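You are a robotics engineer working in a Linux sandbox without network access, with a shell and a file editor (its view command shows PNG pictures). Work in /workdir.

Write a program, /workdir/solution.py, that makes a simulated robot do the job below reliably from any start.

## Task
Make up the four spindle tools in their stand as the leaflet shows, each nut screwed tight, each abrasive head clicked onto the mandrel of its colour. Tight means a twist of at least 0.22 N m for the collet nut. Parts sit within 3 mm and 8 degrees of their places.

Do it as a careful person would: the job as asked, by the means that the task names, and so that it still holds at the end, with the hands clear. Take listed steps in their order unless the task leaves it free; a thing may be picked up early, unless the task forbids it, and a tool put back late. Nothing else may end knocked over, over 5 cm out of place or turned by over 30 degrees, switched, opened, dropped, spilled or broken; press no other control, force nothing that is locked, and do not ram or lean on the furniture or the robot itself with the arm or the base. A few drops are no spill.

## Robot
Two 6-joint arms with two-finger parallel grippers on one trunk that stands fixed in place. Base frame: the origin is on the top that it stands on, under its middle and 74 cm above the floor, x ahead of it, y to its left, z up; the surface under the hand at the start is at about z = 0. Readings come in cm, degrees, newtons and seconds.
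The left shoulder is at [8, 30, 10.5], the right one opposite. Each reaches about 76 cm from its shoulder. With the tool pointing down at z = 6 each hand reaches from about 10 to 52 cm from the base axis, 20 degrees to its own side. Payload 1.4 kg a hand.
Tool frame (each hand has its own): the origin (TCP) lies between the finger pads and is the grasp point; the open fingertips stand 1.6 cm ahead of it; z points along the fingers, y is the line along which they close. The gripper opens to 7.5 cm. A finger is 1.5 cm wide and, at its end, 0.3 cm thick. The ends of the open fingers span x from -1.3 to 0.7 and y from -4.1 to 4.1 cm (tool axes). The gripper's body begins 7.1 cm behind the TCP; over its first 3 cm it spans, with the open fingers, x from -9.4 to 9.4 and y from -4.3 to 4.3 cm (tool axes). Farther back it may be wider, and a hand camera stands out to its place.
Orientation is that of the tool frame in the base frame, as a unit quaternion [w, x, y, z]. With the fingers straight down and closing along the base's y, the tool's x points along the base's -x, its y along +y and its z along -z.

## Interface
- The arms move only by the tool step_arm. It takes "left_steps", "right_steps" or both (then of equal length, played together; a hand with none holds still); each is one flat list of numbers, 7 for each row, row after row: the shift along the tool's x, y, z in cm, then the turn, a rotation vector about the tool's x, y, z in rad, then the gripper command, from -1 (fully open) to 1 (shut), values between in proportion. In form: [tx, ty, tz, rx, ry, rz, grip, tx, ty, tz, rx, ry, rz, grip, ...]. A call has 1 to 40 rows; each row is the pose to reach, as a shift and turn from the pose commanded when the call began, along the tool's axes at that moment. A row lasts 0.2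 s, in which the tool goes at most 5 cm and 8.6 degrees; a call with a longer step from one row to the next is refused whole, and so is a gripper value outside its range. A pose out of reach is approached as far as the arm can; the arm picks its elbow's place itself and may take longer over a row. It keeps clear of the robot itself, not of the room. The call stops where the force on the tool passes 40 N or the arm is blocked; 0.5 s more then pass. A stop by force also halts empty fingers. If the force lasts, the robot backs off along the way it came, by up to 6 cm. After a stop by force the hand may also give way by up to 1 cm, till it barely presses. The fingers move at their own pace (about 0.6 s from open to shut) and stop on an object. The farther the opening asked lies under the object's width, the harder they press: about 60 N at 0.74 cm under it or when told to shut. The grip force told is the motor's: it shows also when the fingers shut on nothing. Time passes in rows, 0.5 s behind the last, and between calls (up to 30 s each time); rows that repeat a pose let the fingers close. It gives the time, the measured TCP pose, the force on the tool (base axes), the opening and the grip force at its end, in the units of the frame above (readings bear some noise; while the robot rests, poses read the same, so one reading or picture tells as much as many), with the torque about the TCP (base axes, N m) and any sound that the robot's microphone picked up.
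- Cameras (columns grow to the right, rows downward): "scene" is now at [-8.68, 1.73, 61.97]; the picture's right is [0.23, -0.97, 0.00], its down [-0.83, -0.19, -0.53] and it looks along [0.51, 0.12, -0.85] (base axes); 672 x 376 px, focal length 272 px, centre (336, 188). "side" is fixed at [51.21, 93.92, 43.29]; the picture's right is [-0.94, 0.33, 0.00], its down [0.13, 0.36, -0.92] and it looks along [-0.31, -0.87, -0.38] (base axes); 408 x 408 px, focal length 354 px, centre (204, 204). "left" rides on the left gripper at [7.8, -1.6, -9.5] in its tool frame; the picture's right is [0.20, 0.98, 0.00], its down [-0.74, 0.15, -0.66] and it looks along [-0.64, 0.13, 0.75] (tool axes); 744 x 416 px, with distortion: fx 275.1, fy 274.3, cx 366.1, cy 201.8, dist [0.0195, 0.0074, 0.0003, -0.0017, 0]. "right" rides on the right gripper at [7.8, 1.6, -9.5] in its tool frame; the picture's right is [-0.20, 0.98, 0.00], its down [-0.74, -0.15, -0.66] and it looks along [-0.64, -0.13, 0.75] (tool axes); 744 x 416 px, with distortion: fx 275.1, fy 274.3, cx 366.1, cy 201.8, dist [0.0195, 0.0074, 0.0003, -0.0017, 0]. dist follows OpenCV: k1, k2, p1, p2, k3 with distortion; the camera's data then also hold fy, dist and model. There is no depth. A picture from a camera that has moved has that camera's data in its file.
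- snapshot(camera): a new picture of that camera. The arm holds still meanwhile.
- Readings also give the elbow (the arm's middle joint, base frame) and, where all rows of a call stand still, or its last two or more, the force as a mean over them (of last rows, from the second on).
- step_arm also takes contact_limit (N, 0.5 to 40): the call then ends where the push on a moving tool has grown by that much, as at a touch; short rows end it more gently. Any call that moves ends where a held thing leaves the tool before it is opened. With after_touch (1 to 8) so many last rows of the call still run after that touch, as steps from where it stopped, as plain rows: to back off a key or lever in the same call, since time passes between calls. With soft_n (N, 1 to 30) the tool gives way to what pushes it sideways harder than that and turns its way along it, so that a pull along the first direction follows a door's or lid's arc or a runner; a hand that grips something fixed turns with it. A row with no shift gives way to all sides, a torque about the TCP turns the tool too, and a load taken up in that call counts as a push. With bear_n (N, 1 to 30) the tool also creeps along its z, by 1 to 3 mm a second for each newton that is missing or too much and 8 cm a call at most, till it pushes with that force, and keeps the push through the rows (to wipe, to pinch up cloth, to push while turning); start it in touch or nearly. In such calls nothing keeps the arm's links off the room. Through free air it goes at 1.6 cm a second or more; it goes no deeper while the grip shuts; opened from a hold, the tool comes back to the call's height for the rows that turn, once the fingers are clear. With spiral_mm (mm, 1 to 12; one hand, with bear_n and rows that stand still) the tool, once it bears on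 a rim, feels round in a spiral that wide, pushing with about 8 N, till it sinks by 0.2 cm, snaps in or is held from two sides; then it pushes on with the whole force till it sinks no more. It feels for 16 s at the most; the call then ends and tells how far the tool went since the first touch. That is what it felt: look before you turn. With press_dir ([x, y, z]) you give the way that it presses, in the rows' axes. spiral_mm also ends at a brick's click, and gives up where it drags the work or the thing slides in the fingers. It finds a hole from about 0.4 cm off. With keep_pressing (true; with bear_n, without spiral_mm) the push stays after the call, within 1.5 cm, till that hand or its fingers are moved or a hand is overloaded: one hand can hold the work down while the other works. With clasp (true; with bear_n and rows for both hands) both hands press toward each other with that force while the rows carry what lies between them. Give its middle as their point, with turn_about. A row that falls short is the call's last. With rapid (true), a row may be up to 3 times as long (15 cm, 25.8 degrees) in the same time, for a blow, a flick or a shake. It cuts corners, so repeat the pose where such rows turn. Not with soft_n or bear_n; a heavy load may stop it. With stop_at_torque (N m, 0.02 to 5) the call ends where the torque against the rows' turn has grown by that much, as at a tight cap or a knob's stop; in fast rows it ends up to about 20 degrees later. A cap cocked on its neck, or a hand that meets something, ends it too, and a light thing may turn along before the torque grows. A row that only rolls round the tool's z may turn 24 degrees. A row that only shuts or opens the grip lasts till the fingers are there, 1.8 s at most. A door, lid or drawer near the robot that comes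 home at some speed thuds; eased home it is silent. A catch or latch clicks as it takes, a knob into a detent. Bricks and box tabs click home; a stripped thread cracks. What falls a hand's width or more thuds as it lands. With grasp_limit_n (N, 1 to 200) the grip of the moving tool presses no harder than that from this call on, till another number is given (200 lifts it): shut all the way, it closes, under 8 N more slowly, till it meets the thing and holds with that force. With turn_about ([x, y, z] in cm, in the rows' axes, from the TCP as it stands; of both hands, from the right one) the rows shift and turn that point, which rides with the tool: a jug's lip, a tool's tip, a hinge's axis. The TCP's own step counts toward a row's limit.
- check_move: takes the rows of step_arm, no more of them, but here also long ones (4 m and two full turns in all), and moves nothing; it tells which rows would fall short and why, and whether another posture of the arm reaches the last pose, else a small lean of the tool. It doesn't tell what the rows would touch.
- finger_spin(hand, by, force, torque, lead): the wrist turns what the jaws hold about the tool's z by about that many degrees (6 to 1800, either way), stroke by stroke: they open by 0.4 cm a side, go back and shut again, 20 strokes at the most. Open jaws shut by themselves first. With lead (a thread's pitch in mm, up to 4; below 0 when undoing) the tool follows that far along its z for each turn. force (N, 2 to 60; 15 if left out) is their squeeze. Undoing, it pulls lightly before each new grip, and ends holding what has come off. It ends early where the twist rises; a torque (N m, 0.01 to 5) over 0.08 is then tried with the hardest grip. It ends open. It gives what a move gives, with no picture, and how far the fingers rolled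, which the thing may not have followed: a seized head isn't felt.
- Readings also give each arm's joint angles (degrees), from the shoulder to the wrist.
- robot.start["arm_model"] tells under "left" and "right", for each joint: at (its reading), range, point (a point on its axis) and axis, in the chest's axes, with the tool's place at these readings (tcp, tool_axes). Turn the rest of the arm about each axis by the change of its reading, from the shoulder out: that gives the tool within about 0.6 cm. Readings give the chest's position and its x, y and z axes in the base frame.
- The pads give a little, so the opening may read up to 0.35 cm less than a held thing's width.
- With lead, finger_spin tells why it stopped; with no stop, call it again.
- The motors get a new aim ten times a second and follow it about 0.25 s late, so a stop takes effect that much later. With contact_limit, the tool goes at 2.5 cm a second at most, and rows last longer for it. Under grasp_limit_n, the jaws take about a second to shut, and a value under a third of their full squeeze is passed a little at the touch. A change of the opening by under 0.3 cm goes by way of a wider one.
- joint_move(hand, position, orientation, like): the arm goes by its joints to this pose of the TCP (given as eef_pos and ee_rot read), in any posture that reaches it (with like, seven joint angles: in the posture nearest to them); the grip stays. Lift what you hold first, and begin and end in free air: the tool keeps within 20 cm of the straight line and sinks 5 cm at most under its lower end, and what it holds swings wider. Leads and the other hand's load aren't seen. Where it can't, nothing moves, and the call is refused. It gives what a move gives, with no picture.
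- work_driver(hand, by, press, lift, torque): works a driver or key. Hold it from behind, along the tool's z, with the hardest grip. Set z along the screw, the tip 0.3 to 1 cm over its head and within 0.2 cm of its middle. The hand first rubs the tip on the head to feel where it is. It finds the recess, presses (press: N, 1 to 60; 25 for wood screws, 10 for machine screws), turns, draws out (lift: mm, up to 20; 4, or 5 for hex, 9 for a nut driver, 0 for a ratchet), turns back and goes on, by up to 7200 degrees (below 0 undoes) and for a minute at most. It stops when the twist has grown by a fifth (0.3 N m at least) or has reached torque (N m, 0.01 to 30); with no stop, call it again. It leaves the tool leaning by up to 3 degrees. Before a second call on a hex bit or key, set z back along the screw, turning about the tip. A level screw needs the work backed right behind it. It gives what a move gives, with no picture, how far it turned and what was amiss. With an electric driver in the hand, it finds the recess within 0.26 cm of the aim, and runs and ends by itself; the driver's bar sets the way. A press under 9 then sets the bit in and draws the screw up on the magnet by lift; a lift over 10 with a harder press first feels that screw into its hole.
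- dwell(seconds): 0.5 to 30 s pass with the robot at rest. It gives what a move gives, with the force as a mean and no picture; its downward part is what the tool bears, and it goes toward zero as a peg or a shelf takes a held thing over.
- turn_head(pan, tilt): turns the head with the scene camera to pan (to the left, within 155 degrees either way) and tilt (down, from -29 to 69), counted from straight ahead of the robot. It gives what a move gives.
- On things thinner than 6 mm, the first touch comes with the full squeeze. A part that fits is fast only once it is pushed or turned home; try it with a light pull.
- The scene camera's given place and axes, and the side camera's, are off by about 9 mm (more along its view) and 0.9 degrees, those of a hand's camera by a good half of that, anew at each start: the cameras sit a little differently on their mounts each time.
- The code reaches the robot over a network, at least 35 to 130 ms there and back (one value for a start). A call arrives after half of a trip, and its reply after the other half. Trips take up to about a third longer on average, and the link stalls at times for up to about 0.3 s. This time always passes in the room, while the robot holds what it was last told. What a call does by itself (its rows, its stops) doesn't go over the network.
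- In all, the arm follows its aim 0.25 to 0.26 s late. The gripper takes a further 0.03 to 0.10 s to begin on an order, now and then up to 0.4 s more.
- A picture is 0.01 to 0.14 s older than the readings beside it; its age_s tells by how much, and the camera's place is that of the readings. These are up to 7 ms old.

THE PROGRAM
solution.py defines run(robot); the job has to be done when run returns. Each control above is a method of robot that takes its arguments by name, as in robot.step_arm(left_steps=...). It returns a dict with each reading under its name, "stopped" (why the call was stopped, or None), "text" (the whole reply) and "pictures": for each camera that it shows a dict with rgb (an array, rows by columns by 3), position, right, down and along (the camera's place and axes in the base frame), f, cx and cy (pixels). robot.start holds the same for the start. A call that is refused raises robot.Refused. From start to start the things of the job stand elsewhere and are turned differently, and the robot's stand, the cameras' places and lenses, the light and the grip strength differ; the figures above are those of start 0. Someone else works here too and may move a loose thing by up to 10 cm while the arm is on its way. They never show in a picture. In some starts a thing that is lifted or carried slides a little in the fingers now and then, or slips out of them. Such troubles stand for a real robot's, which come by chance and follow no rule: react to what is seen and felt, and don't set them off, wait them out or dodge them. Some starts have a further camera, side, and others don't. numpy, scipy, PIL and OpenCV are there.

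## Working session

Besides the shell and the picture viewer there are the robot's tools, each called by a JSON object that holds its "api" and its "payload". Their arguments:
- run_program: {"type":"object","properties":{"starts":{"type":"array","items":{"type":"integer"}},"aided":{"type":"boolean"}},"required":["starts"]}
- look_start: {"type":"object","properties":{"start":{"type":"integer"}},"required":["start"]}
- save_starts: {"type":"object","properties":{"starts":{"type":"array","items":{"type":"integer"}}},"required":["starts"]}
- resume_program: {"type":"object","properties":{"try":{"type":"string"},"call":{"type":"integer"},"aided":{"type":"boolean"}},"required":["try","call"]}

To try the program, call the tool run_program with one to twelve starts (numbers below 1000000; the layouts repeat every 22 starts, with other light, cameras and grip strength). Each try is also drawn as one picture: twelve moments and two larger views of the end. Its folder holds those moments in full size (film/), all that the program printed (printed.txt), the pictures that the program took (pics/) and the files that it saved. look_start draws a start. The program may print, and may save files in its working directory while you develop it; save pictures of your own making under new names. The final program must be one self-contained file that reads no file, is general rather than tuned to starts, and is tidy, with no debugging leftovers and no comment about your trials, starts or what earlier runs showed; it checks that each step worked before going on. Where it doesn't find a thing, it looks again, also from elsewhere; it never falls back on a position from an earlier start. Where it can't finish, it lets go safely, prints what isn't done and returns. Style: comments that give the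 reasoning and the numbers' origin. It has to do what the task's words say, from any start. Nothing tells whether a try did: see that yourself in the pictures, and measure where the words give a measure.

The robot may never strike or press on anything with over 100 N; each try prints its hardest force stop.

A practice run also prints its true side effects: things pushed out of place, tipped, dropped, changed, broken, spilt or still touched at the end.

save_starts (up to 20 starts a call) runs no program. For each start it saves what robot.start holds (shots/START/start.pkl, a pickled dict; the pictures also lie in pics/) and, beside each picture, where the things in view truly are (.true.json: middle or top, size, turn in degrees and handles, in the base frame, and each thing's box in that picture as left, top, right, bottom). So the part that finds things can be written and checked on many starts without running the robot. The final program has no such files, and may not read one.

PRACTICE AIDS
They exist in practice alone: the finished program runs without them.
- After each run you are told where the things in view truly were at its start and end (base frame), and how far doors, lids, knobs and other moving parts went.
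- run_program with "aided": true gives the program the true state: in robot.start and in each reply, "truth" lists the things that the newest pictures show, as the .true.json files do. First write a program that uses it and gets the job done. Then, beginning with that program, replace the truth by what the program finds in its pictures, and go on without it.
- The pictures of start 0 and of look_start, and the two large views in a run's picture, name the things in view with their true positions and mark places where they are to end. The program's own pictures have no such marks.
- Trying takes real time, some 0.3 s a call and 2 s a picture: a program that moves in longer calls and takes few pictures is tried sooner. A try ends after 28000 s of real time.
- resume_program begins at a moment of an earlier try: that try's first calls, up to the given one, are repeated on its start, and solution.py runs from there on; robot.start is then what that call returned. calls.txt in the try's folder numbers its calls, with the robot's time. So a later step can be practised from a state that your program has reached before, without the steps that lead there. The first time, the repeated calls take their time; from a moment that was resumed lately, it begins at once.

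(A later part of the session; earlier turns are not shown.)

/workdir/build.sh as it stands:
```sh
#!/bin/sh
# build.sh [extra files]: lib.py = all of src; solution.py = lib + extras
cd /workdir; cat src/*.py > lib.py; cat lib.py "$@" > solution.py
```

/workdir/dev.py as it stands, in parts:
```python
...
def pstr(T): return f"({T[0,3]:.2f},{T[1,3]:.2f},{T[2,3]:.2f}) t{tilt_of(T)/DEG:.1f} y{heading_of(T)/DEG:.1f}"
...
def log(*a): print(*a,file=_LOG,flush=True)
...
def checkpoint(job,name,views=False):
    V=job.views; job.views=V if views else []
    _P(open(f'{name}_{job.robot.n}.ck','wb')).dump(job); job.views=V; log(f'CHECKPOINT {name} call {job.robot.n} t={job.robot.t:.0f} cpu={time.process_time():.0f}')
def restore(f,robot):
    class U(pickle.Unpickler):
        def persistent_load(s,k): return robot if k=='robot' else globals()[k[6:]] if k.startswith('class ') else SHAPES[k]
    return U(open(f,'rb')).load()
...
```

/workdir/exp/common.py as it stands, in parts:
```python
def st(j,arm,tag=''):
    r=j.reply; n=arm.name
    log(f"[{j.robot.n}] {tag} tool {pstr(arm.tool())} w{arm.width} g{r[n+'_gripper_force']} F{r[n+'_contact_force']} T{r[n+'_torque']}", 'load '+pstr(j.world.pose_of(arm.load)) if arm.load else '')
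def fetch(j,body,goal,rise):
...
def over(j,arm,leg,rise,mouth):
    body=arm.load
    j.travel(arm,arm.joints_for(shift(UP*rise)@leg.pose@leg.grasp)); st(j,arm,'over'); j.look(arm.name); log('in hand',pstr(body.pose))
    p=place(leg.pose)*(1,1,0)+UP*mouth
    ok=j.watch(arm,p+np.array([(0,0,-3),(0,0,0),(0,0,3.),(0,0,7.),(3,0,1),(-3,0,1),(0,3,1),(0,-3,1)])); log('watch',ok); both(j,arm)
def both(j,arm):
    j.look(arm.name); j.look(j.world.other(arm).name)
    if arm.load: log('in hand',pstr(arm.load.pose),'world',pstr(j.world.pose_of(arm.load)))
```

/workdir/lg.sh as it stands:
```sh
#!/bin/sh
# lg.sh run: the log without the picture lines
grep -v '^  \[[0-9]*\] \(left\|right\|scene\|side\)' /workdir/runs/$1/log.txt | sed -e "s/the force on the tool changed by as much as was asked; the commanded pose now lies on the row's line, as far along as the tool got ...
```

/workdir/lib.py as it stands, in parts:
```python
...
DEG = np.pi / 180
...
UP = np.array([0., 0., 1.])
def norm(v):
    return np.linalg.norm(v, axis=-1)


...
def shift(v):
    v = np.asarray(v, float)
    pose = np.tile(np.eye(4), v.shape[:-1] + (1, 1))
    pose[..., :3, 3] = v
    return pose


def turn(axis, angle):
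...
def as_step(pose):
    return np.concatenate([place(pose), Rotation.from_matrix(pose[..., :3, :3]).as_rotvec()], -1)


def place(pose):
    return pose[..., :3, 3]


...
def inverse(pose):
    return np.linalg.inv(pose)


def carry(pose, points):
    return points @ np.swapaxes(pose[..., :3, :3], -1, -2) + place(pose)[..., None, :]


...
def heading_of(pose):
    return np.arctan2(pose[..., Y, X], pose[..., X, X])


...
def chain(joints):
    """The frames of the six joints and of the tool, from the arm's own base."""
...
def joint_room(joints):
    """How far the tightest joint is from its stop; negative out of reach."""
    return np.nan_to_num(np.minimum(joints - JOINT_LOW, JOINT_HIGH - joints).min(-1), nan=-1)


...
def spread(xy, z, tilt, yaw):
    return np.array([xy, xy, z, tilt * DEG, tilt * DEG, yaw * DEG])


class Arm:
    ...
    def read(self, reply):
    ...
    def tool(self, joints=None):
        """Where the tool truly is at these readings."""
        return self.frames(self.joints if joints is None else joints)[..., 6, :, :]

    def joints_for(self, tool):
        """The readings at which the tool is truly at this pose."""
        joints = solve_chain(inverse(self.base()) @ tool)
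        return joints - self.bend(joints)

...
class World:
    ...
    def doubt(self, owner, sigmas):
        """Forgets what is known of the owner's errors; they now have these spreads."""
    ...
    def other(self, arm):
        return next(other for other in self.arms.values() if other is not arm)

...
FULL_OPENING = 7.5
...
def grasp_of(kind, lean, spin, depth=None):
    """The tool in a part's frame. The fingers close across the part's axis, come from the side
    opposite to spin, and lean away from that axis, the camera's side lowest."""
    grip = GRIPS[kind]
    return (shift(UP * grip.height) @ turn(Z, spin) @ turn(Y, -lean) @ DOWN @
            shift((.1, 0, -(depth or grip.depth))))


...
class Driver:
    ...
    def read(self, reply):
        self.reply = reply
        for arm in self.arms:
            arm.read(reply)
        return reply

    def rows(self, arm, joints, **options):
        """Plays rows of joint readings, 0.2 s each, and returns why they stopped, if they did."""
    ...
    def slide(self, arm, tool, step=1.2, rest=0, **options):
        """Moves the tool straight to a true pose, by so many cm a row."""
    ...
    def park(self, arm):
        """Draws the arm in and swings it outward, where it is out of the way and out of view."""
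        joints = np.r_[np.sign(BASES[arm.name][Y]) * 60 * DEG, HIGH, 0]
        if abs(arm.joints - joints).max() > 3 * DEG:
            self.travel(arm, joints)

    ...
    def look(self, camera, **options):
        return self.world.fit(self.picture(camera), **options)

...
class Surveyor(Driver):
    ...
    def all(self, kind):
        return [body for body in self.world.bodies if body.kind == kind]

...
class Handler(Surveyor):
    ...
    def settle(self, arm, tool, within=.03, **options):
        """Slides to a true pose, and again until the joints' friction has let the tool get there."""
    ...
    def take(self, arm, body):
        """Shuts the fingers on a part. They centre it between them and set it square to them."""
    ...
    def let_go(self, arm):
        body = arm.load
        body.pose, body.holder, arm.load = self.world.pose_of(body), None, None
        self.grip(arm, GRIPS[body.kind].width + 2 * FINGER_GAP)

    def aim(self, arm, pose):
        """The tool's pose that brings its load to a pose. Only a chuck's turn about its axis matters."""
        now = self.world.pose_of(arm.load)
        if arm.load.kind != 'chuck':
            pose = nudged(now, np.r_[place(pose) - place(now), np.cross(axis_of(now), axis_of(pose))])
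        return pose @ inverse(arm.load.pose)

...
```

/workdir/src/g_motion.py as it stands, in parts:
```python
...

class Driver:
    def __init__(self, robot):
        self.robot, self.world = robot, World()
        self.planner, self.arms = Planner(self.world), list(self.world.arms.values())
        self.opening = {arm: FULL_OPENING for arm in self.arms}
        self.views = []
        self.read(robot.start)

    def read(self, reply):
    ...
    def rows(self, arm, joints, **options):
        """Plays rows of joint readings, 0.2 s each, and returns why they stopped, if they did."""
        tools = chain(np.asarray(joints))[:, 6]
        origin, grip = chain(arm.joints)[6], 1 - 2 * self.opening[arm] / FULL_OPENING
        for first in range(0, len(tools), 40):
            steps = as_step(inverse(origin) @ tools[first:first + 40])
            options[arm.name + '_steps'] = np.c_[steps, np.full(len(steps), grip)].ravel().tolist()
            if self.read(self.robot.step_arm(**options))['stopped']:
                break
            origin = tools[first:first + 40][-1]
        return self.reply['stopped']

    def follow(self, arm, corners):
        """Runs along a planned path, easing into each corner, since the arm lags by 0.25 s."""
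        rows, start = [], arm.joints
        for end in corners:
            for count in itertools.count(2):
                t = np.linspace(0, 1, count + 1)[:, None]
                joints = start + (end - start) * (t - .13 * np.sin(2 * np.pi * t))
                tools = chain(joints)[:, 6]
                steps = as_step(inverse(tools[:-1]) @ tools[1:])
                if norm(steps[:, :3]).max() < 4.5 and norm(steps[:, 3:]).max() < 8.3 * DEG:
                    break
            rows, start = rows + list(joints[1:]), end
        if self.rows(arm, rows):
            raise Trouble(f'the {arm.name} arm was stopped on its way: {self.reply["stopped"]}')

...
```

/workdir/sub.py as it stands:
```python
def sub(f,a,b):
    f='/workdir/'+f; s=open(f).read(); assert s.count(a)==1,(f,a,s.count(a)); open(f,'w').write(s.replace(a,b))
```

```bash
cd /workdir && ./lg.sh 013_start6;  grep 'H[0-9]' runs/013_start6/log.txt | grep -o '^  \[[0-9]*\] [a-z]*\|\(red\|nut\)H[0-9:.]*' | tr '\n' ' '
```

```text
LEG nut left (17.60,-12.42,1.89) t157.9 y85.8 -> (32.66,6.15,11.90) t158.0 y140.0 2.4362416705727483 True
moved (17.56,-12.85,-0.01) t0.1 y-134.2 (17.51,-12.86,-0.01) t0.1 y-134.2
[178] near tool (17.59,-12.49,2.84) t157.9 y86.0 w5.59 g0.0 F[-0.1, 0.2, 1.9] T[0.11, 0.03, 0.04] 
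(17.52,-12.86,-0.01) t0.1 y-134.2
[183] at after 4 tool (17.54,-12.46,1.87) t158.0 y85.8 w5.59 g0.3 F[-1.2, 5.2, 0.7] T[-0.05, 0.02, 0.0] 
want (17.55,-12.43,1.88) t158.0 y85.8
[184] shut tool (17.72,-12.45,1.84) t157.9 y86.0 w4.12 g59.8 F[-2.0, 2.4, 0.5] T[-0.08, -0.08, 0.0] load (17.69,-12.87,-0.01) t0.1 y-134.2
in hand (0.30,0.00,1.88) t158.0 y-137.7
[185] lifted tool (17.74,-12.38,4.65) t158.3 y86.2 w4.12 g59.7 F[-1.8, 0.5, -4.4] T[-0.07, 0.02, 0.02] load (17.71,-12.79,2.80) t0.4 y-134.1
in hand (0.30,0.01,1.93) t157.6 y-137.6
[187] over tool (32.64,6.19,19.71) t157.5 y139.6 w4.07 g58.5 F[-1.7, 0.1, -1.9] T[-0.03, -0.07, 0.04] load (33.00,5.91,17.81) t0.4 y-80.4
in hand (0.31,0.01,1.94) t157.7 y-137.5
watch True
in hand (0.35,0.00,1.91) t157.8 y-137.8 world (32.99,5.94,17.89) t0.5 y-80.2
[194] h15.984237387554149 tool (32.72,6.18,17.87) t157.9 y139.9 w4.07 g58.5 F[1.4, -3.5, 1.5] T[0.0, 0.01, 0.03] load (33.02,5.92,15.97) t0.4 y-80.2
in hand (0.36,0.00,1.90) t157.8 y-137.9 world (33.00,5.90,15.91) t0.5 y-80.3
pin (33.05,5.93,0.00) t0.0 y0.0
[198] h14.484237387554149 tool (32.73,6.18,16.35) t157.8 y139.6 w4.07 g58.1 F[3.7, -2.9, 2.0] T[0.02, 0.07, 0.02] load (33.03,5.94,14.45) t0.1 y-80.3
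in hand (0.37,0.00,1.90) t157.9 y-138.0 world (33.04,5.97,14.45) t0.2 y-80.1
pin (33.05,5.93,0.00) t0.0 y0.0
  [201] step_arm {'contact_limit': 9} stopped in row 23 (left hand): TOUCH ["stopped in row 23 (left hand): TOUCH"]
[201] down tool (32.81,6.14,12.46) t157.4 y139.6 w4.07 g58.6 F[-4.0, 3.3, -2.6] T[-0.15, -0.1, 0.0] load (33.11,5.89,10.57) t0.5 y-80.2
in hand (0.37,0.00,1.90) t157.8 y-138.0 world (33.12,5.90,10.61) t0.5 y-80.2
CHECKPOINT end call 203 t=396 cpu=5
  [177] left   [179] left   [186] left nutH144:0.93   [188] left nutH143:0.90   [190] left nutH143:0.91   [191] right nutH40:0.53   [195] left nutH146:0.90   [196] right nutH46:0.39   [199] left nutH146:0.89   [200] right nutH47:0.38   [202] left nutH131:0.89   [203] right nutH38:0.61 
```

```bash
cd /workdir && cat > exp/m4.py <<'E'
def twist(j,arm,tool0,centre,a0,a1,dz=0,step=7,rest=0,**o):
    n=int(abs(a1-a0)/step)+1
    T=np.array([shift(centre+UP*dz*min(k/n,1))@turn(Z,(a0+(a1-a0)*min(k/n,1))*DEG)@shift(-centre)@tool0 for k in range(1,n+1+rest)])
    q=arm.joints_for(T); assert joint_room(q).min()>0
    return j.rows(arm,q,**o)
def main(robot):
    j=restore('/workdir/runs/013_start6/end_203.ck',robot); robot.n=203
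    try:
        c=j.all('chuck')[0]; k=j.all('collet')[1]; m=j.all('red mandrel')[0]; n=j.all('nut')[3]; arm=n.holder
        j.let_go(arm); j.world.doubt(n,spread(.1,.3,2,0)); both(j,arm); log(pstr(n.pose))
        j.park(j.world.other(arm))
        for i in range(10):
            centre=place(c.pose)*(1,1,0)
            def G(a): return shift(centre+UP*place(n.pose)[Z])@grasp_of('nut',22*DEG,(a-42)*DEG)
            a=heading_of(arm.tool())/DEG-138
            twist(j,arm,G(0),centre,a,35); j.settle(arm,G(35),.1); j.take(arm,n); st(j,arm,'shut')
            twist(j,arm,G(0),centre,35,-35,rest=2,bear_n=4,press_dir=(-arm.tool()[Z,:3]).tolist(),stop_at_torque=.3); st(j,arm,'turned')
            stop=j.reply['stopped']
            if stop: break
            j.let_go(arm); j.world.doubt(n,spread(.05,.1,1,0)); j.look(arm.name); log('nut',pstr(n.pose),'chuck',pstr(c.pose))
    finally:
        checkpoint(j,'end')
E
./build.sh dev.py exp/common.py exp/m4.py
```

```text
(no output)
```

{"api": "resume_program", "payload": {"try": "013_start6", "call": 203}}

```text
start 6: the program ran to its end; ended at 412 s after 11 calls; force stops 0; side effects: tr nut0 is still touched; picture: runs/014_start6/film.png
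truly, at the start (base frame, cm): collet chuck middle [24.8, 17.9, 4.8], turned 79.0 degrees; spring collet middle [39.3, 43.8, 1.7], turned -127.0 degrees; router bit middle [32.5, -29.3, 4.9], turned -90.0 degrees; collet chuck middle [49.5, 23.5, 4.8], turned -158.0 degrees; spring collet middle [48.7, 34.1, 1.7], turned -151.0 degrees; red mandrel middle [32.5, -20.3, 4.6], turned -90.0 degrees; collet chuck middle [41.7, 17.8, 4.8], turned 25.0 degrees; spring collet middle [26.7, 8.6, 1.7], turned 175.0 degrees; blue mandrel middle [32.5, -33.8, 4.6], turned -90.0 degrees; collet chuck middle [12.2, 12.2, 4.8], turned 150.0 degrees; spring collet middle [45.9, 41.8, 1.7], turned -64.0 degrees; yellow mandrel middle [32.5, -24.8, 4.6], turned -90.0 degrees; collet nut middle [17.6, -12.7, 1.2], turned -30.0 degrees; collet nut middle [26.3, 0.9, 1.2], turned -58.0 degrees; flap wheel middle [45.3, -6.9, 1.9], turned -8.0 degrees; collet nut middle [23.5, -24.8, 1.2], turned 34.0 degrees
truly, at the end (base frame, cm): collet chuck middle [33.0, 6.2, 6.2], turned 90.0 degrees; spring collet middle [39.3, 43.8, 1.7], turned -127.0 degrees; router bit middle [32.5, -29.3, 4.9], turned -90.0 degrees; collet chuck middle [49.5, 23.5, 4.8], turned -158.0 degrees; spring collet middle [48.7, 34.1, 1.7], turned -151.0 degrees; red mandrel middle [33.1, 6.1, 11.8], turned -57.0 degrees; collet chuck middle [41.7, 17.8, 4.8], turned 25.0 degrees; blue mandrel middle [32.5, -33.8, 4.6], turned -90.0 degrees; collet chuck middle [12.2, 12.2, 4.8], turned 150.0 degrees; spring collet middle [45.9, 41.8, 1.7], turned -64.0 degrees; yellow mandrel middle [32.5, -24.8, 4.6], turned -90.0 degrees; collet nut middle [33.0, 6.2, 11.8], turned 24.0 degrees; collet nut middle [26.3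, 0.9, 1.2], turned -58.0 degrees; flap wheel middle [45.3, -6.9, 1.9], turned -8.0 degrees; collet nut middle [23.5, -24.8, 1.2], turned 34.0 degrees; felt bob middle [55.1, -32.4, 2.5], turned 7.0 degrees
spy)
         ~~~~^^^^^
  File "solution.py", line 1623, in main
    twist(j,arm,G(0),centre,35,-35,rest=2,bear_n=4,press_dir=(-arm.tool()[Z,:3]).tolist(),stop_at_torque=.3); st(j,arm,'turned')
    ~~~~~^^^^^^^^^^^^^^^^^^^^^^^^^^^^^^^^^^^^^^^^^^^^^^^^^^^^^^^^^^^^^^^^^^^^^^^^^^^^^^^^^^^^^^^^^^^^^^^^^^^
  File "solution.py", line 1611, in twist
    return j.rows(arm,q,**o)
           ~~~~~~^^^^^^^^^^^
  File "solution.py", line 1224, in rows
    if self.read(self.robot.step_arm(**options))['stopped']:
                 ~~~~~~~~~~~~~~~~~~~^^^^^^^^^^^
  File "solution.py", line 1538, in f
    r=getattr(s.r,name)(**k); s.n+=1; s.t=r.get('t',s.t)
           ~~~~~~~~~~~~^^
Refused: row 1 steps farther than a row can; nothing moved

calls 213 t=411 cpu=1
```

```bash
cd /workdir && ./lg.sh 014_start6 330
```

```text
(33.07,5.97,10.62) t0.3 y-80.2
[213] shut tool (32.60,6.04,12.50) t158.1 y173.2 w4.12 g59.8 F[-1.1, 0.2, 0.8] T[-0.04, -0.08, -0.04] load (33.07,5.98,10.62) t0.2 y-80.2
CHECKPOINT end call 213 t=411 cpu=1
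Traceback (most recent call last):
  File "solution.py", line 1577, in run
    try: main(spy)
         ~~~~^^^^^
  File "solution.py", line 1623, in main
    twist(j,arm,G(0),centre,35,-35,rest=2,bear_n=4,press_dir=(-arm.tool()[Z,:3]).tolist(),stop_at_torque=.3); st(j,arm,'turned')
    ~~~~~^^^^^^^^^^^^^^^^^^^^^^^^^^^^^^^^^^^^^^^^^^^^^^^^^^^^^^^^^^^^^^^^^^^^^^^^^^^^^^^^^^^^^^^^^^^^^^^^^^^
  File "solution.py", line 1611, in twist
    return j.rows(arm,q,**o)
           ~~~~~~^^^^^^^^^^^
  File "solution.py", line 1224, in rows
    if self.read(self.robot.step_arm(**options))['stopped']:
                 ~~~~~~~~~~~~~~~~~~~^^^^^^^^^^^
  File "solution.py", line 1538, in f
    r=getattr(s.r,name)(**k); s.n+=1; s.t=r.get('t',s.t)
Refused: row 1 steps farther than a row can; nothing moved
```

```bash
cd /workdir && python3 - <<'E'
from sub import sub
sub('src/g_motion.py','''        tools = chain(np.asarray(joints))[:, 6]
        origin, grip = chain(arm.joints)[6], 1 - 2 * self.opening[arm] / FULL_OPENING
''','''        joints = np.vstack([arm.joints, joints])
        parts = row_share(joints).astype(int) + 1
        joints = np.vstack([np.linspace(a, b, n + 1)[1:] for a, b, n in zip(joints, joints[1:], parts)])
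        origin, tools = chain(arm.joints)[6], chain(joints)[:, 6]
        grip = 1 - 2 * self.opening[arm] / FULL_OPENING
''')
sub('src/g_motion.py','''                tools = chain(joints)[:, 6]
                steps = as_step(inverse(tools[:-1]) @ tools[1:])
                if norm(steps[:, :3]).max() < 4.5 and norm(steps[:, 3:]).max() < 8.3 * DEG:
                    break
''','''                if row_share(joints).max() < 1:
                    break
''')
sub('src/g_motion.py','''class Driver:''','''def row_share(joints):
    """The steps between rows of joints, as shares of the 5 cm and 8.6 degrees that a row may go."""
    tools = chain(joints)[:, 6]
    steps = as_step(inverse(tools[:-1]) @ tools[1:])
    return np.maximum(norm(steps[:, :3]) / 4.5, norm(steps[:, 3:]) / (8.3 * DEG))


class Driver:''')
E
./build.sh dev.py exp/common.py exp/m4.py
```

```text
(no output)
```

{"api": "resume_program", "payload": {"try": "013_start6", "call": 203}}

```text
start 6: the program ran to its end; ended at 411 s after 8 calls; force stops 1, the hardest at 46 N; side effects: tr nut0 is still touched; picture: runs/015_start6/film.png
truly, at the start (base frame, cm): collet chuck middle [24.8, 17.9, 4.8], turned 79.0 degrees; spring collet middle [39.3, 43.8, 1.7], turned -127.0 degrees; router bit middle [32.5, -29.3, 4.9], turned -90.0 degrees; collet chuck middle [49.5, 23.5, 4.8], turned -158.0 degrees; spring collet middle [48.7, 34.1, 1.7], turned -151.0 degrees; red mandrel middle [32.5, -20.3, 4.6], turned -90.0 degrees; collet chuck middle [41.7, 17.8, 4.8], turned 25.0 degrees; spring collet middle [26.7, 8.6, 1.7], turned 175.0 degrees; blue mandrel middle [32.5, -33.8, 4.6], turned -90.0 degrees; collet chuck middle [12.2, 12.2, 4.8], turned 150.0 degrees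; spring collet middle [45.9, 41.8, 1.7], turned -64.0 degrees; yellow mandrel middle [32.5, -24.8, 4.6], turned -90.0 degrees; collet nut middle [17.6, -12.7, 1.2], turned -30.0 degrees; collet nut middle [26.3, 0.9, 1.2], turned -58.0 degrees; flap wheel middle [45.3, -6.9, 1.9], turned -8.0 degrees; collet nut middle [23.5, -24.8, 1.2], turned 34.0 degrees
truly, at the end (base frame, cm): collet chuck middle [33.0, 6.2, 6.2], turned 90.0 degrees; spring collet middle [39.3, 43.8, 1.7], turned -127.0 degrees; router bit middle [32.5, -29.3, 4.9], turned -90.0 degrees; collet chuck middle [49.5, 23.5, 4.8], turned -158.0 degrees; spring collet middle [48.7, 34.1, 1.7], turned -151.0 degrees; red mandrel middle [33.1, 6.1, 11.8], turned -57.0 degrees; collet chuck middle [41.7, 17.8, 4.8], turned 25.0 degrees; blue mandrel middle [32.5, -33.8, 4.6], turned -90.0 degrees; collet chuck middle [12.2, 12.2, 4.8], turned 150.0 degrees; spring collet middle [45.9, 41.8, 1.7], turned -64.0 degrees; yellow mandrel middle [32.5, -24.8, 4.6], turned -90.0 degrees; collet nut middle [33.1, 6.1, 11.8], turned 22.0 degrees; collet nut middle [26.3, 0.9, 1.2], turned -58.0 degrees; flap wheel middle [45.3, -6.9, 1.9], turned -8.0 degrees; collet nut middle [23.5, -24.8, 1.2], turned 34.0 degrees; felt bob middle [55.1, -32.4, 2.5], turned 7.0 degrees
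calls 211 t=410 cpu=1
```

```bash
cd /workdir && ./lg.sh 015_start6 330
```

```text
(33.05,5.98,10.63) t0.5 y-80.2
[210] shut tool (32.71,6.02,12.51) t158.0 y173.4 w4.12 g59.9 F[-2.1, 3.6, -0.2] T[-0.14, -0.05, 0.04] load (33.05,5.99,10.63) t0.3 y-80.2
  [211] step_arm {'bear_n': 4, 'press_dir': [0.37447142030584923, -0.0008686781246754812, 0.927238049678957], 'stop_at_torque': 0.3} stopped in row 2 (left hand): the force on the tool passed its limit at 46 N (the readings are from after the stop); the commanded pose is now the measured one ['stops so far: 1, the hardest at 46 
[211] turned tool (32.86,6.11,12.20) t156.5 y171.9 w4.12 g60.2 F[-5.1, 3.6, 3.0] T[-0.11, -0.27, -0.05] load (33.25,6.05,10.33) t1.2 y-81.8
CHECKPOINT end call 211 t=410 cpu=1
```

```bash
cd /workdir && python3 - <<'E'
from sub import sub
sub('exp/m4.py',"twist(j,arm,G(0),centre,35,-35,rest=2,bear_n=4,press_dir=(-arm.tool()[Z,:3]).tolist(),stop_at_torque=.3); st(j,arm,'turned')","twist(j,arm,G(0),centre,35,-35,dz=-.1,step=4,rest=2,stop_at_torque=.3); st(j,arm,'turned')")
E
./build.sh dev.py exp/common.py exp/m4.py
```

```text
(no output)
```

{"api": "resume_program", "payload": {"try": "013_start6", "call": 203}}

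```text
start 6: the program ran to its end; ended at 411 s after 8 calls; force stops 1, the hardest at 46 N; side effects: tr nut0 is still touched; picture: runs/016_start6/film.png
truly, at the start (base frame, cm): collet chuck middle [24.8, 17.9, 4.8], turned 79.0 degrees; spring collet middle [39.3, 43.8, 1.7], turned -127.0 degrees; router bit middle [32.5, -29.3, 4.9], turned -90.0 degrees; collet chuck middle [49.5, 23.5, 4.8], turned -158.0 degrees; spring collet middle [48.7, 34.1, 1.7], turned -151.0 degrees; red mandrel middle [32.5, -20.3, 4.6], turned -90.0 degrees; collet chuck middle [41.7, 17.8, 4.8], turned 25.0 degrees; spring collet middle [26.7, 8.6, 1.7], turned 175.0 degrees; blue mandrel middle [32.5, -33.8, 4.6], turned -90.0 degrees; collet chuck middle [12.2, 12.2, 4.8], turned 150.0 degrees; spring collet middle [45.9, 41.8, 1.7], turned -64.0 degrees; yellow mandrel middle [32.5, -24.8, 4.6], turned -90.0 degrees; collet nut middle [17.6, -12.7, 1.2], turned -30.0 degrees; collet nut middle [26.3, 0.9, 1.2], turned -58.0 degrees; flap wheel middle [45.3, -6.9, 1.9], turned -8.0 degrees; collet nut middle [23.5, -24.8, 1.2], turned 34.0 degrees
truly, at the end (base frame, cm): collet chuck middle [33.0, 6.1, 6.2], turned 90.0 degrees; spring collet middle [39.3, 43.8, 1.7], turned -127.0 degrees; router bit middle [32.5, -29.3, 4.9], turned -90.0 degrees; collet chuck middle [49.5, 23.5, 4.8], turned -158.0 degrees; spring collet middle [48.7, 34.1, 1.7], turned -151.0 degrees; red mandrel middle [33.1, 6.2, 11.8], turned -56.0 degrees; collet chuck middle [41.7, 17.8, 4.8], turned 25.0 degrees; blue mandrel middle [32.5, -33.8, 4.6], turned -90.0 degrees; collet chuck middle [12.2, 12.2, 4.8], turned 150.0 degrees; spring collet middle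 [45.9, 41.8, 1.7], turned -64.0 degrees; yellow mandrel middle [32.5, -24.8, 4.6], turned -90.0 degrees; collet nut middle [33.0, 6.1, 11.8], turned 23.0 degrees; collet nut middle [26.3, 0.9, 1.2], turned -58.0 degrees; flap wheel middle [45.3, -6.9, 1.9], turned -8.0 degrees; collet nut middle [23.5, -24.8, 1.2], turned 34.0 degrees; felt bob middle [55.1, -32.4, 2.5], turned 7.0 degrees
calls 211 t=410 cpu=1
```

```bash
cd /workdir && ./lg.sh 016_start6 330
```

```text
(33.05,5.98,10.63) t0.5 y-80.2
[210] shut tool (32.70,6.00,12.51) t158.1 y173.1 w4.12 g59.8 F[1.2, 0.3, 0.0] T[-0.05, 0.08, 0.02] load (33.05,5.97,10.63) t0.4 y-80.2
  [211] step_arm {'stop_at_torque': 0.3} stopped in row 2 (left hand): the force on the tool passed its limit at 46 N (the readings are from after the stop); the commanded pose is now the measured one ['stops so far: 1, the hardest at 46 N', 'stopped in row 2 (left hand): the force on the tool passed its limit at 46 N (the readi
[211] turned tool (32.85,6.12,12.20) t156.3 y172.0 w4.12 g60.1 F[-3.8, 2.6, 3.7] T[0.03, -0.21, 0.0] load (33.25,6.06,10.33) t1.5 y-81.5
CHECKPOINT end call 211 t=410 cpu=1
```

```bash
cd /workdir && python3 - <<'E'
from sub import sub
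sub('exp/m4.py',"def G(a): return shift(centre+UP*place(n.pose)[Z])","z=place(n.pose)[Z]\n            def G(a): return shift(centre+UP*z)")
sub('exp/m4.py',"dz=-.1,step=4","dz=-.1,step=7")
E
./build.sh dev.py exp/common.py exp/m4.py
```

```text
(no output)
```

{"api": "resume_program", "payload": {"try": "013_start6", "call": 203}}

```text
start 6: the program ran to its end; ended at 505 s after 64 calls; force stops 0; side effects: none; picture: runs/017_start6/film.png
truly, at the start (base frame, cm): collet chuck middle [24.8, 17.9, 4.8], turned 79.0 degrees; spring collet middle [39.3, 43.8, 1.7], turned -127.0 degrees; router bit middle [32.5, -29.3, 4.9], turned -90.0 degrees; collet chuck middle [49.5, 23.5, 4.8], turned -158.0 degrees; spring collet middle [48.7, 34.1, 1.7], turned -151.0 degrees; red mandrel middle [32.5, -20.3, 4.6], turned -90.0 degrees; collet chuck middle [41.7, 17.8, 4.8], turned 25.0 degrees; spring collet middle [26.7, 8.6, 1.7], turned 175.0 degrees; blue mandrel middle [32.5, -33.8, 4.6], turned -90.0 degrees; collet chuck middle [12.2, 12.2, 4.8], turned 150.0 degrees; spring collet middle [45.9, 41.8, 1.7], turned -64.0 degrees; yellow mandrel middle [32.5, -24.8, 4.6], turned -90.0 degrees; collet nut middle [17.6, -12.7, 1.2], turned -30.0 degrees; collet nut middle [26.3, 0.9, 1.2], turned -58.0 degrees; flap wheel middle [45.3, -6.9, 1.9], turned -8.0 degrees; collet nut middle [23.5, -24.8, 1.2], turned 34.0 degrees
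truly, at the end (base frame, cm): collet chuck middle [33.0, 6.1, 6.2], turned 87.0 degrees; spring collet middle [39.3, 43.8, 1.7], turned -127.0 degrees; router bit middle [32.5, -29.3, 4.9], turned -90.0 degrees; collet chuck middle [49.5, 23.5, 4.8], turned -158.0 degrees; spring collet middle [48.7, 34.1, 1.7], turned -151.0 degrees; red mandrel middle [33.1, 6.1, 11.8], turned -59.0 degrees; collet chuck middle [41.7, 17.8, 4.8], turned 25.0 degrees; blue mandrel middle [32.5, -33.8, 4.6], turned -90.0 degrees; collet chuck middle [12.2, 12.2, 4.8], turned 150.0 degrees; spring collet middle [45.9, 41.8, 1.7], turned -64.0 degrees; yellow mandrel middle [32.5, -24.8, 4.6], turned -90.0 degrees; collet nut middle [33.0, 6.1, 11.5], turned 48.0 degrees; collet nut middle [26.3, 0.9, 1.2], turned -58.0 degrees; flap wheel middle [45.3, -6.9, 1.9], turned -8.0 degrees; collet nut middle [23.5, -24.8, 1.2], turned 34.0 degrees; felt bob middle [55.1, -32.4, 2.5], turned 7.0 degrees
calls 267 t=504 cpu=3
```

```bash
cd /workdir && ./lg.sh 017_start6 330
```

```text
(33.05,5.98,10.63) t0.5 y-80.2
[210] shut tool (32.68,6.10,12.49) t158.1 y173.5 w4.12 g60.3 F[0.3, 0.3, -0.3] T[0.05, 0.02, 0.0] load (33.06,6.05,10.63) t0.3 y-80.2
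[211] turned tool (32.94,6.42,12.42) t158.2 y103.3 w4.12 g59.9 F[-5.1, 1.7, 0.2] T[0.06, -0.14, 0.06] load (33.03,6.05,10.57) t0.4 y-150.4
nut (33.01,6.07,10.59) t0.4 y-150.4 chuck (33.10,5.97,1.40) t0.6 y178.9
[216] shut tool (32.70,6.02,12.50) t158.0 y173.3 w4.07 g59.8 F[2.8, -2.9, 1.4] T[-0.11, 0.04, -0.02] load (33.00,6.00,10.59) t0.4 y-150.4
[217] turned tool (32.96,6.33,12.46) t157.9 y103.5 w4.07 g59.7 F[-4.2, 1.1, -0.2] T[0.06, -0.16, 0.08] load (33.02,6.03,10.54) t0.5 y139.8
nut (33.03,5.99,10.59) t0.1 y139.8 chuck (33.10,5.98,1.40) t0.6 y178.9
[222] shut tool (32.65,6.07,12.50) t157.9 y173.0 w4.05 g59.9 F[-4.2, 3.2, 0.0] T[0.06, 0.09, -0.04] load (33.03,6.03,10.59) t0.2 y139.8
[223] turned tool (32.93,6.38,12.45) t158.1 y103.6 w4.05 g60.2 F[-4.6, 0.7, 0.2] T[-0.07, -0.16, 0.06] load (33.02,6.02,10.53) t0.2 y70.3
nut (33.02,5.99,10.56) t0.2 y70.3 chuck (33.09,5.99,1.40) t0.6 y178.9
[228] shut tool (32.66,6.06,12.47) t158.1 y173.5 w4.12 g60.1 F[3.2, -3.9, 4.4] T[0.19, 0.22, -0.01] load (33.03,6.01,10.56) t0.2 y70.3
[229] turned tool (32.92,6.42,12.45) t157.8 y103.9 w4.12 g60.0 F[-3.7, -0.6, 1.5] T[0.11, 0.0, 0.1] load (33.01,6.05,10.53) t0.3 y0.7
nut (33.01,6.00,10.54) t0.3 y0.7 chuck (33.09,6.00,1.40) t0.6 y178.9
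[234] shut tool (32.66,6.13,12.35) t158.2 y173.1 w4.07 g60.1 F[0.0, 1.1, 0.1] T[0.04, -0.06, 0.03] load (33.02,6.09,10.54) t0.3 y0.7
[235] turned tool (33.01,6.46,12.34) t158.2 y103.7 w4.07 g59.9 F[-5.0, 1.9, -2.7] T[0.08, -0.12, 0.08] load (33.09,6.10,10.52) t0.4 y-68.8
nut (33.03,6.05,10.53) t0.4 y-68.8 chuck (33.10,6.00,1.40) t0.6 y178.9
[240] shut tool (32.61,6.02,12.40) t158.0 y173.1 w4.05 g59.6 F[4.3, -1.9, 2.3] T[0.04, 0.22, 0.0] load (33.02,5.97,10.53) t0.1 y-68.8
[241] turned tool (32.94,6.44,12.36) t157.8 y103.9 w4.05 g59.6 F[-3.0, 0.5, 0.2] T[0.1, -0.06, 0.1] load (33.02,6.03,10.50) t0.4 y-138.2
nut (33.02,6.00,10.48) t0.2 y-138.2 chuck (33.10,6.01,1.40) t0.6 y178.9
[246] shut tool (32.68,6.04,12.39) t158.0 y173.0 w4.12 g60.0 F[-3.6, 3.8, -0.2] T[-0.17, -0.05, -0.03] load (33.02,6.01,10.48) t0.3 y-138.2
[247] turned tool (32.96,6.36,12.36) t157.9 y103.8 w4.12 g59.6 F[-4.8, 0.7, -0.2] T[0.06, -0.1, 0.08] load (33.03,6.03,10.44) t0.2 y152.5
nut (33.03,5.99,10.44) t0.2 y152.5 chuck (33.10,6.02,1.40) t0.6 y178.9
[252] shut tool (32.71,6.08,12.35) t157.9 y173.3 w4.09 g60.3 F[-2.5, 2.4, -0.4] T[0.01, 0.06, -0.06] load (33.03,6.05,10.44) t0.3 y152.5
[253] turned tool (32.95,6.40,12.34) t157.9 y103.6 w4.09 g59.4 F[1.4, -3.5, 4.7] T[0.22, -0.11, 0.08] load (33.03,6.09,10.44) t0.1 y82.6
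nut (33.03,6.05,10.43) t0.4 y82.6 chuck (33.10,6.02,1.40) t0.6 y178.9
[258] shut tool (32.64,6.03,12.33) t158.2 y172.9 w4.05 g59.7 F[3.6, -2.5, 2.2] T[-0.1, 0.11, -0.06] load (33.02,5.99,10.43) t0.2 y82.6
[259] turned tool (32.95,6.40,12.29) t157.9 y103.9 w4.05 g59.6 F[-4.8, 0.7, -0.1] T[0.09, 0.04, 0.06] load (33.04,6.02,10.39) t0.3 y13.5
nut (33.03,6.00,10.39) t0.1 y13.5 chuck (33.10,6.02,1.40) t0.6 y178.8
[264] shut tool (32.66,6.13,12.29) t157.9 y173.2 w4.12 g59.9 F[1.0, -0.1, 0.2] T[0.1, 0.03, 0.01] load (33.04,6.09,10.40) t0.2 y13.5
[265] turned tool (32.94,6.42,12.23) t157.9 y103.5 w4.12 g59.6 F[-5.3, 1.7, 0.8] T[0.08, -0.1, 0.06] load (33.03,6.06,10.34) t0.0 y-56.2
nut (33.04,6.03,10.36) t0.3 y-56.2 chuck (33.09,6.03,1.40) t0.6 y178.8
CHECKPOINT end call 267 t=504 cpu=3
```

```bash
cd /workdir && python3 - <<'E'
s=open('exp/m4.py').read()
s=s[:s.index('def main')]
open('exp/common.py','a').write(s)
E
cat > exp/m5.py <<'E'
def main(robot):
    j=restore('/workdir/runs/017_start6/end_267.ck',robot); robot.n=267
    try:
        c=j.all('chuck')[0]; k=j.all('collet')[1]; m=j.all('red mandrel')[0]; n=j.all('nut')[3]; arm=j.arms[0]
        for i in range(22):
            centre=place(c.pose)*(1,1,0); z=place(n.pose)[Z]
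            def G(a): return shift(centre+UP*z)@grasp_of('nut',22*DEG,(a-42)*DEG)
            a=heading_of(arm.tool())/DEG-138
            twist(j,arm,G(0),centre,a,45); j.take(arm,n); st(j,arm,'shut')
            twist(j,arm,G(0),centre,45,-45,dz=-.05,step=7,rest=2,stop_at_torque=.2); st(j,arm,'turned')
            stop=j.reply['stopped']
            if stop: break
            j.let_go(arm); j.world.doubt(n,spread(.05,.1,1,0)); j.look(arm.name); log('nut',pstr(n.pose))
        checkpoint(j,'snug')
        a=heading_of(arm.tool())/DEG-138
        for i in range(14):
            twist(j,arm,G(0),centre,a,a-3,rest=2); st(j,arm,'more'); a=heading_of(arm.tool())/DEG-138; log(j.reply['text'].split('left_torque')[1][:30])
        j.let_go(arm); j.world.doubt(n,spread(.05,.1,1,0)); j.look(arm.name); log('nut',pstr(n.pose))
    finally:
        checkpoint(j,'end')
E
./build.sh dev.py exp/common.py exp/m5.py
```

```text
(no output)
```

{"api": "resume_program", "payload": {"try": "017_start6", "call": 267}}

```text
start 6: the program ran to its end; ended at 575 s after 39 calls; force stops 0; side effects: none; picture: runs/018_start6/film.png
truly, at the start (base frame, cm): collet chuck middle [24.8, 17.9, 4.8], turned 79.0 degrees; spring collet middle [39.3, 43.8, 1.7], turned -127.0 degrees; router bit middle [32.5, -29.3, 4.9], turned -90.0 degrees; collet chuck middle [49.5, 23.5, 4.8], turned -158.0 degrees; spring collet middle [48.7, 34.1, 1.7], turned -151.0 degrees; red mandrel middle [32.5, -20.3, 4.6], turned -90.0 degrees; collet chuck middle [41.7, 17.8, 4.8], turned 25.0 degrees; spring collet middle [26.7, 8.6, 1.7], turned 175.0 degrees; blue mandrel middle [32.5, -33.8, 4.6], turned -90.0 degrees; collet chuck middle [12.2, 12.2, 4.8], turned 150.0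 degrees; spring collet middle [45.9, 41.8, 1.7], turned -64.0 degrees; yellow mandrel middle [32.5, -24.8, 4.6], turned -90.0 degrees; collet nut middle [17.6, -12.7, 1.2], turned -30.0 degrees; collet nut middle [26.3, 0.9, 1.2], turned -58.0 degrees; flap wheel middle [45.3, -6.9, 1.9], turned -8.0 degrees; collet nut middle [23.5, -24.8, 1.2], turned 34.0 degrees
truly, at the end (base frame, cm): collet chuck middle [33.0, 6.1, 6.2], turned 87.0 degrees; spring collet middle [39.3, 43.8, 1.7], turned -127.0 degrees; router bit middle [32.5, -29.3, 4.9], turned -90.0 degrees; collet chuck middle [49.5, 23.5, 4.8], turned -158.0 degrees; spring collet middle [48.7, 34.1, 1.7], turned -151.0 degrees; red mandrel middle [33.0, 6.2, 11.8], turned -60.0 degrees; collet chuck middle [41.7, 17.8, 4.8], turned 25.0 degrees; blue mandrel middle [32.5, -33.8, 4.6], turned -90.0 degrees; collet chuck middle [12.2, 12.2, 4.8], turned 150.0 degrees; spring collet middle [45.9, 41.8, 1.7], turned -64.0 degrees; yellow mandrel middle [32.5, -24.8, 4.6], turned -90.0 degrees; collet nut middle [33.0, 6.1, 11.3], turned -13.0 degrees; collet nut middle [26.3, 0.9, 1.2], turned -58.0 degrees; flap wheel middle [45.3, -6.9, 1.9], turned -8.0 degrees; collet nut middle [23.5, -24.8, 1.2], turned 34.0 degrees; felt bob middle [55.1, -32.4, 2.5], turned 7.0 degrees
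calls 306 t=575 cpu=2
```

```bash
cd /workdir && ./lg.sh 018_start6 330 | grep -v 'shut\|^:\|left_gr\|^left'
```

```text
[270] turned tool (33.02,6.33,12.21) t157.8 y93.6 w4.03 g60.2 F[1.7, -2.4, 1.4] T[0.06, 0.01, 0.06] load (33.03,6.06,10.35) t0.3 y-145.3
nut (33.03,6.03,10.32) t0.4 y-145.3
[275] turned tool (32.99,6.37,12.18) t158.0 y93.9 w4.03 g59.6 F[-3.0, 2.2, 0.4] T[0.01, 0.06, 0.06] load (33.01,6.13,10.25) t0.2 y125.8
nut (33.02,6.09,10.29) t0.7 y125.8
[280] turned tool (33.03,6.48,12.10) t158.2 y93.4 w4.03 g60.0 F[-5.0, 1.3, -3.4] T[-0.13, -0.14, 0.08] load (33.05,6.14,10.27) t0.2 y36.4
nut (33.03,6.10,10.27) t0.5 y36.4
[285] turned tool (32.99,6.47,12.16) t158.1 y94.0 w4.03 g59.5 F[-5.0, 2.2, -0.2] T[0.08, 0.0, 0.07] load (33.01,6.08,10.23) t0.3 y-52.4
nut (33.02,6.05,10.21) t0.3 y-52.4
  [290] step_arm {'stop_at_torque': 0.2} stopped in row 7 (left hand): the torque grew by the amount asked; the commanded pose is now the measured one ['stopped in row 7 (left hand): the torque grew by the amount asked; the commanded pose is now the measured one']
[290] turned tool (32.75,6.24,12.00) t158.0 y142.3 w4.05 g59.8 F[1.8, -1.6, 0.3] T[0.0, -0.02, 0.02] load (32.95,6.08,10.21) t0.2 y-92.5
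CHECKPOINT snug call 290 t=556 cpu=1
[291] more tool (32.84,6.29,12.00) t157.8 y140.9 w4.05 g59.7 F[1.3, -1.5, -1.2] T[0.04, 0.02, 0.25] load (33.04,6.12,10.20) t0.2 y-93.9
[292] more tool (32.80,6.21,12.03) t157.8 y138.7 w4.05 g59.1 F[-5.0, 2.2, -10.8] T[-0.13, -0.07, 0.36] load (32.99,6.04,10.24) t0.1 y-96.1
[293] more tool (32.85,6.29,12.05) t157.8 y136.0 w4.05 g60.0 F[-4.1, 1.0, -11.2] T[-0.14, -0.08, 0.41] load (33.04,6.11,10.26) t0.1 y-98.7
[294] more tool (32.89,6.31,12.07) t158.0 y133.6 w4.05 g59.5 F[1.4, -4.6, -7.1] T[-0.13, -0.14, 0.56] load (33.05,6.12,10.28) t0.3 y-101.2
[295] more tool (32.90,6.35,12.09) t158.0 y131.1 w4.05 g59.3 F[2.0, -5.1, -7.7] T[-0.09, -0.16, 0.62] load (33.06,6.15,10.30) t0.3 y-103.7
[296] more tool (32.83,6.31,12.10) t157.8 y129.0 w4.05 g59.8 F[0.9, -4.3, -11.4] T[-0.24, 0.03, 0.74] load (32.98,6.10,10.31) t0.2 y-105.9
[297] more tool (32.80,6.27,12.09) t158.0 y126.6 w4.05 g59.9 F[-2.1, -1.8, -11.6] T[-0.23, 0.04, 0.84] load (32.95,6.07,10.29) t0.3 y-108.2
[298] more tool (32.83,6.34,12.11) t158.0 y124.4 w4.05 g60.2 F[2.8, -5.6, -9.7] T[-0.29, -0.04, 0.91] load (32.97,6.13,10.32) t0.3 y-110.4
[299] more tool (32.90,6.41,12.10) t158.0 y121.7 w4.05 g59.6 F[-1.7, -5.4, -12.2] T[-0.17, -0.08, 1.1] load (33.03,6.19,10.31) t0.3 y-113.1
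[300] more tool (32.87,6.39,12.10) t158.2 y119.4 w4.05 g60.3 F[-3.3, -1.2, -13.5] T[-0.21, 0.01, 1.23] load (32.98,6.17,10.31) t0.5 y-115.5
[301] more tool (32.86,6.46,12.12) t158.1 y117.0 w4.07 g60.2 F[1.2, -4.3, -10.1] T[-0.15, 0.01, 1.24] load (32.96,6.24,10.33) t0.4 y-117.9
[302] more tool (32.87,6.42,12.13) t158.0 y112.6 w4.12 g60.6 F[-4.6, -1.4, -13.4] T[-0.14, 0.06, 1.05] load (32.97,6.19,10.34) t0.2 y-122.1
[303] more tool (32.94,6.54,12.18) t158.1 y108.4 w4.12 g59.7 F[0.8, -4.6, -8.3] T[-0.07, 0.0, 0.91] load (33.02,6.31,10.38) t0.3 y-126.2
[304] more tool (32.89,6.57,12.16) t158.5 y104.8 w4.12 g60.1 F[-3.7, -1.3, -9.8] T[-0.1, 0.06, 0.69] load (32.96,6.34,10.37) t0.8 y-129.8
nut (32.95,6.32,10.32) t0.9 y-129.8
CHECKPOINT end call 306 t=575 cpu=2
```

```bash
cd /workdir
cat > exp/m6.py <<'E'
def main(robot):
    j=restore('/workdir/runs/018_start6/snug_290.ck',robot); robot.n=290
    try:
        c=j.all('chuck')[0]; m=j.all('red mandrel')[0]; n=j.all('nut')[3]; arm=j.arms[0]
        centre=place(c.pose)*(1,1,0)
        for i in range(4):
            twist(j,arm,arm.tool(),centre,0,-3,rest=2); st(j,arm,'more')
        j.let_go(arm); j.world.doubt(n,spread(.05,.1,1,0));j.world.doubt(m,spread(.1,.1,1,0)); j.slide(arm,shift(UP*6)@arm.tool()); j.look(arm.name); log('nut',pstr(n.pose),pstr(m.pose))
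        checkpoint(j,'tight')
        h=j.all('flap wheel')[0]
        def at(z): return shift(np.r_[carry(m.pose,np.array([[0,0,8.3]]))[0][:2],z])
        top=place(m.pose)[Z]+8.3
        arm,leg=fetch(j,h,at(top-1.2),3); over(j,arm,leg,3,top-2)
        for z in (top+.4,):
            j.settle(arm,j.aim(arm,at(z)),.07); st(j,arm,f'h{z}'); both(j,arm); log('pin',pstr(at(0)))
        j.slide(arm,j.aim(arm,at(top-1.5)),.1,contact_limit=9); st(j,arm,'down'); both(j,arm)
        checkpoint(j,'touch')
        for i in range(12):
            j.slide(arm,shift(UP*-.1)@arm.tool(),rest=2); st(j,arm,'push')
            if j.reply['stopped'] or j.reply[arm.name+'_contact_force'][2]>28: break
        both(j,arm)
        for i in range(6):
            j.slide(arm,shift(UP*.2)@arm.tool(),rest=2); st(j,arm,'pull')
            if j.reply['stopped'] or j.reply[arm.name+'_contact_force'][2]<-12: break
        both(j,arm)
    finally:
        checkpoint(j,'end')
E
./build.sh dev.py exp/common.py exp/m6.py
```

```text
(no output)
```

{"api": "resume_program", "payload": {"try": "018_start6", "call": 290}}

```text
start 6: the program ran to its end; ended at 623 s after 52 calls; force stops 0; side effects: tr head1 is still touched; picture: runs/019_start6/film.png
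truly, at the start (base frame, cm): collet chuck middle [24.8, 17.9, 4.8], turned 79.0 degrees; spring collet middle [39.3, 43.8, 1.7], turned -127.0 degrees; router bit middle [32.5, -29.3, 4.9], turned -90.0 degrees; collet chuck middle [49.5, 23.5, 4.8], turned -158.0 degrees; spring collet middle [48.7, 34.1, 1.7], turned -151.0 degrees; red mandrel middle [32.5, -20.3, 4.6], turned -90.0 degrees; collet chuck middle [41.7, 17.8, 4.8], turned 25.0 degrees; spring collet middle [26.7, 8.6, 1.7], turned 175.0 degrees; blue mandrel middle [32.5, -33.8, 4.6], turned -90.0 degrees; collet chuck middle [12.2, 12.2, 4.8], turned 150.0 degrees; spring collet middle [45.9, 41.8, 1.7], turned -64.0 degrees; yellow mandrel middle [32.5, -24.8, 4.6], turned -90.0 degrees; collet nut middle [17.6, -12.7, 1.2], turned -30.0 degrees; collet nut middle [26.3, 0.9, 1.2], turned -58.0 degrees; flap wheel middle [45.3, -6.9, 1.9], turned -8.0 degrees; collet nut middle [23.5, -24.8, 1.2], turned 34.0 degrees
truly, at the end (base frame, cm): collet chuck middle [33.0, 6.1, 6.2], turned 87.0 degrees; spring collet middle [39.3, 43.8, 1.7], turned -127.0 degrees; router bit middle [32.5, -29.3, 4.9], turned -90.0 degrees; collet chuck middle [49.5, 23.5, 4.8], turned -158.0 degrees; spring collet middle [48.7, 34.1, 1.7], turned -151.0 degrees; red mandrel middle [33.0, 6.1, 12.6], turned -59.0 degrees; collet chuck middle [41.7, 17.8, 4.8], turned 25.0 degrees; blue mandrel middle [32.5, -33.8, 4.6], turned -90.0 degrees; collet chuck middle [12.2, 12.2, 4.8], turned 150.0 degrees; spring collet middle [45.9, 41.8, 1.7], turned -64.0 degrees; yellow mandrel middle [32.5, -24.8, 4.6], turned -90.0 degrees; collet nut middle [33.0, 6.1, 11.3], turned 1.0 degrees; collet nut middle [26.3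, 0.9, 1.2], turned -58.0 degrees; flap wheel middle [33.0, 6.1, 18.1], turned -5.0 degrees; collet nut middle [23.5, -24.8, 1.2], turned 34.0 degrees; felt bob middle [55.1, -32.4, 2.5], turned 7.0 degrees
calls 342 t=622 cpu=5
```

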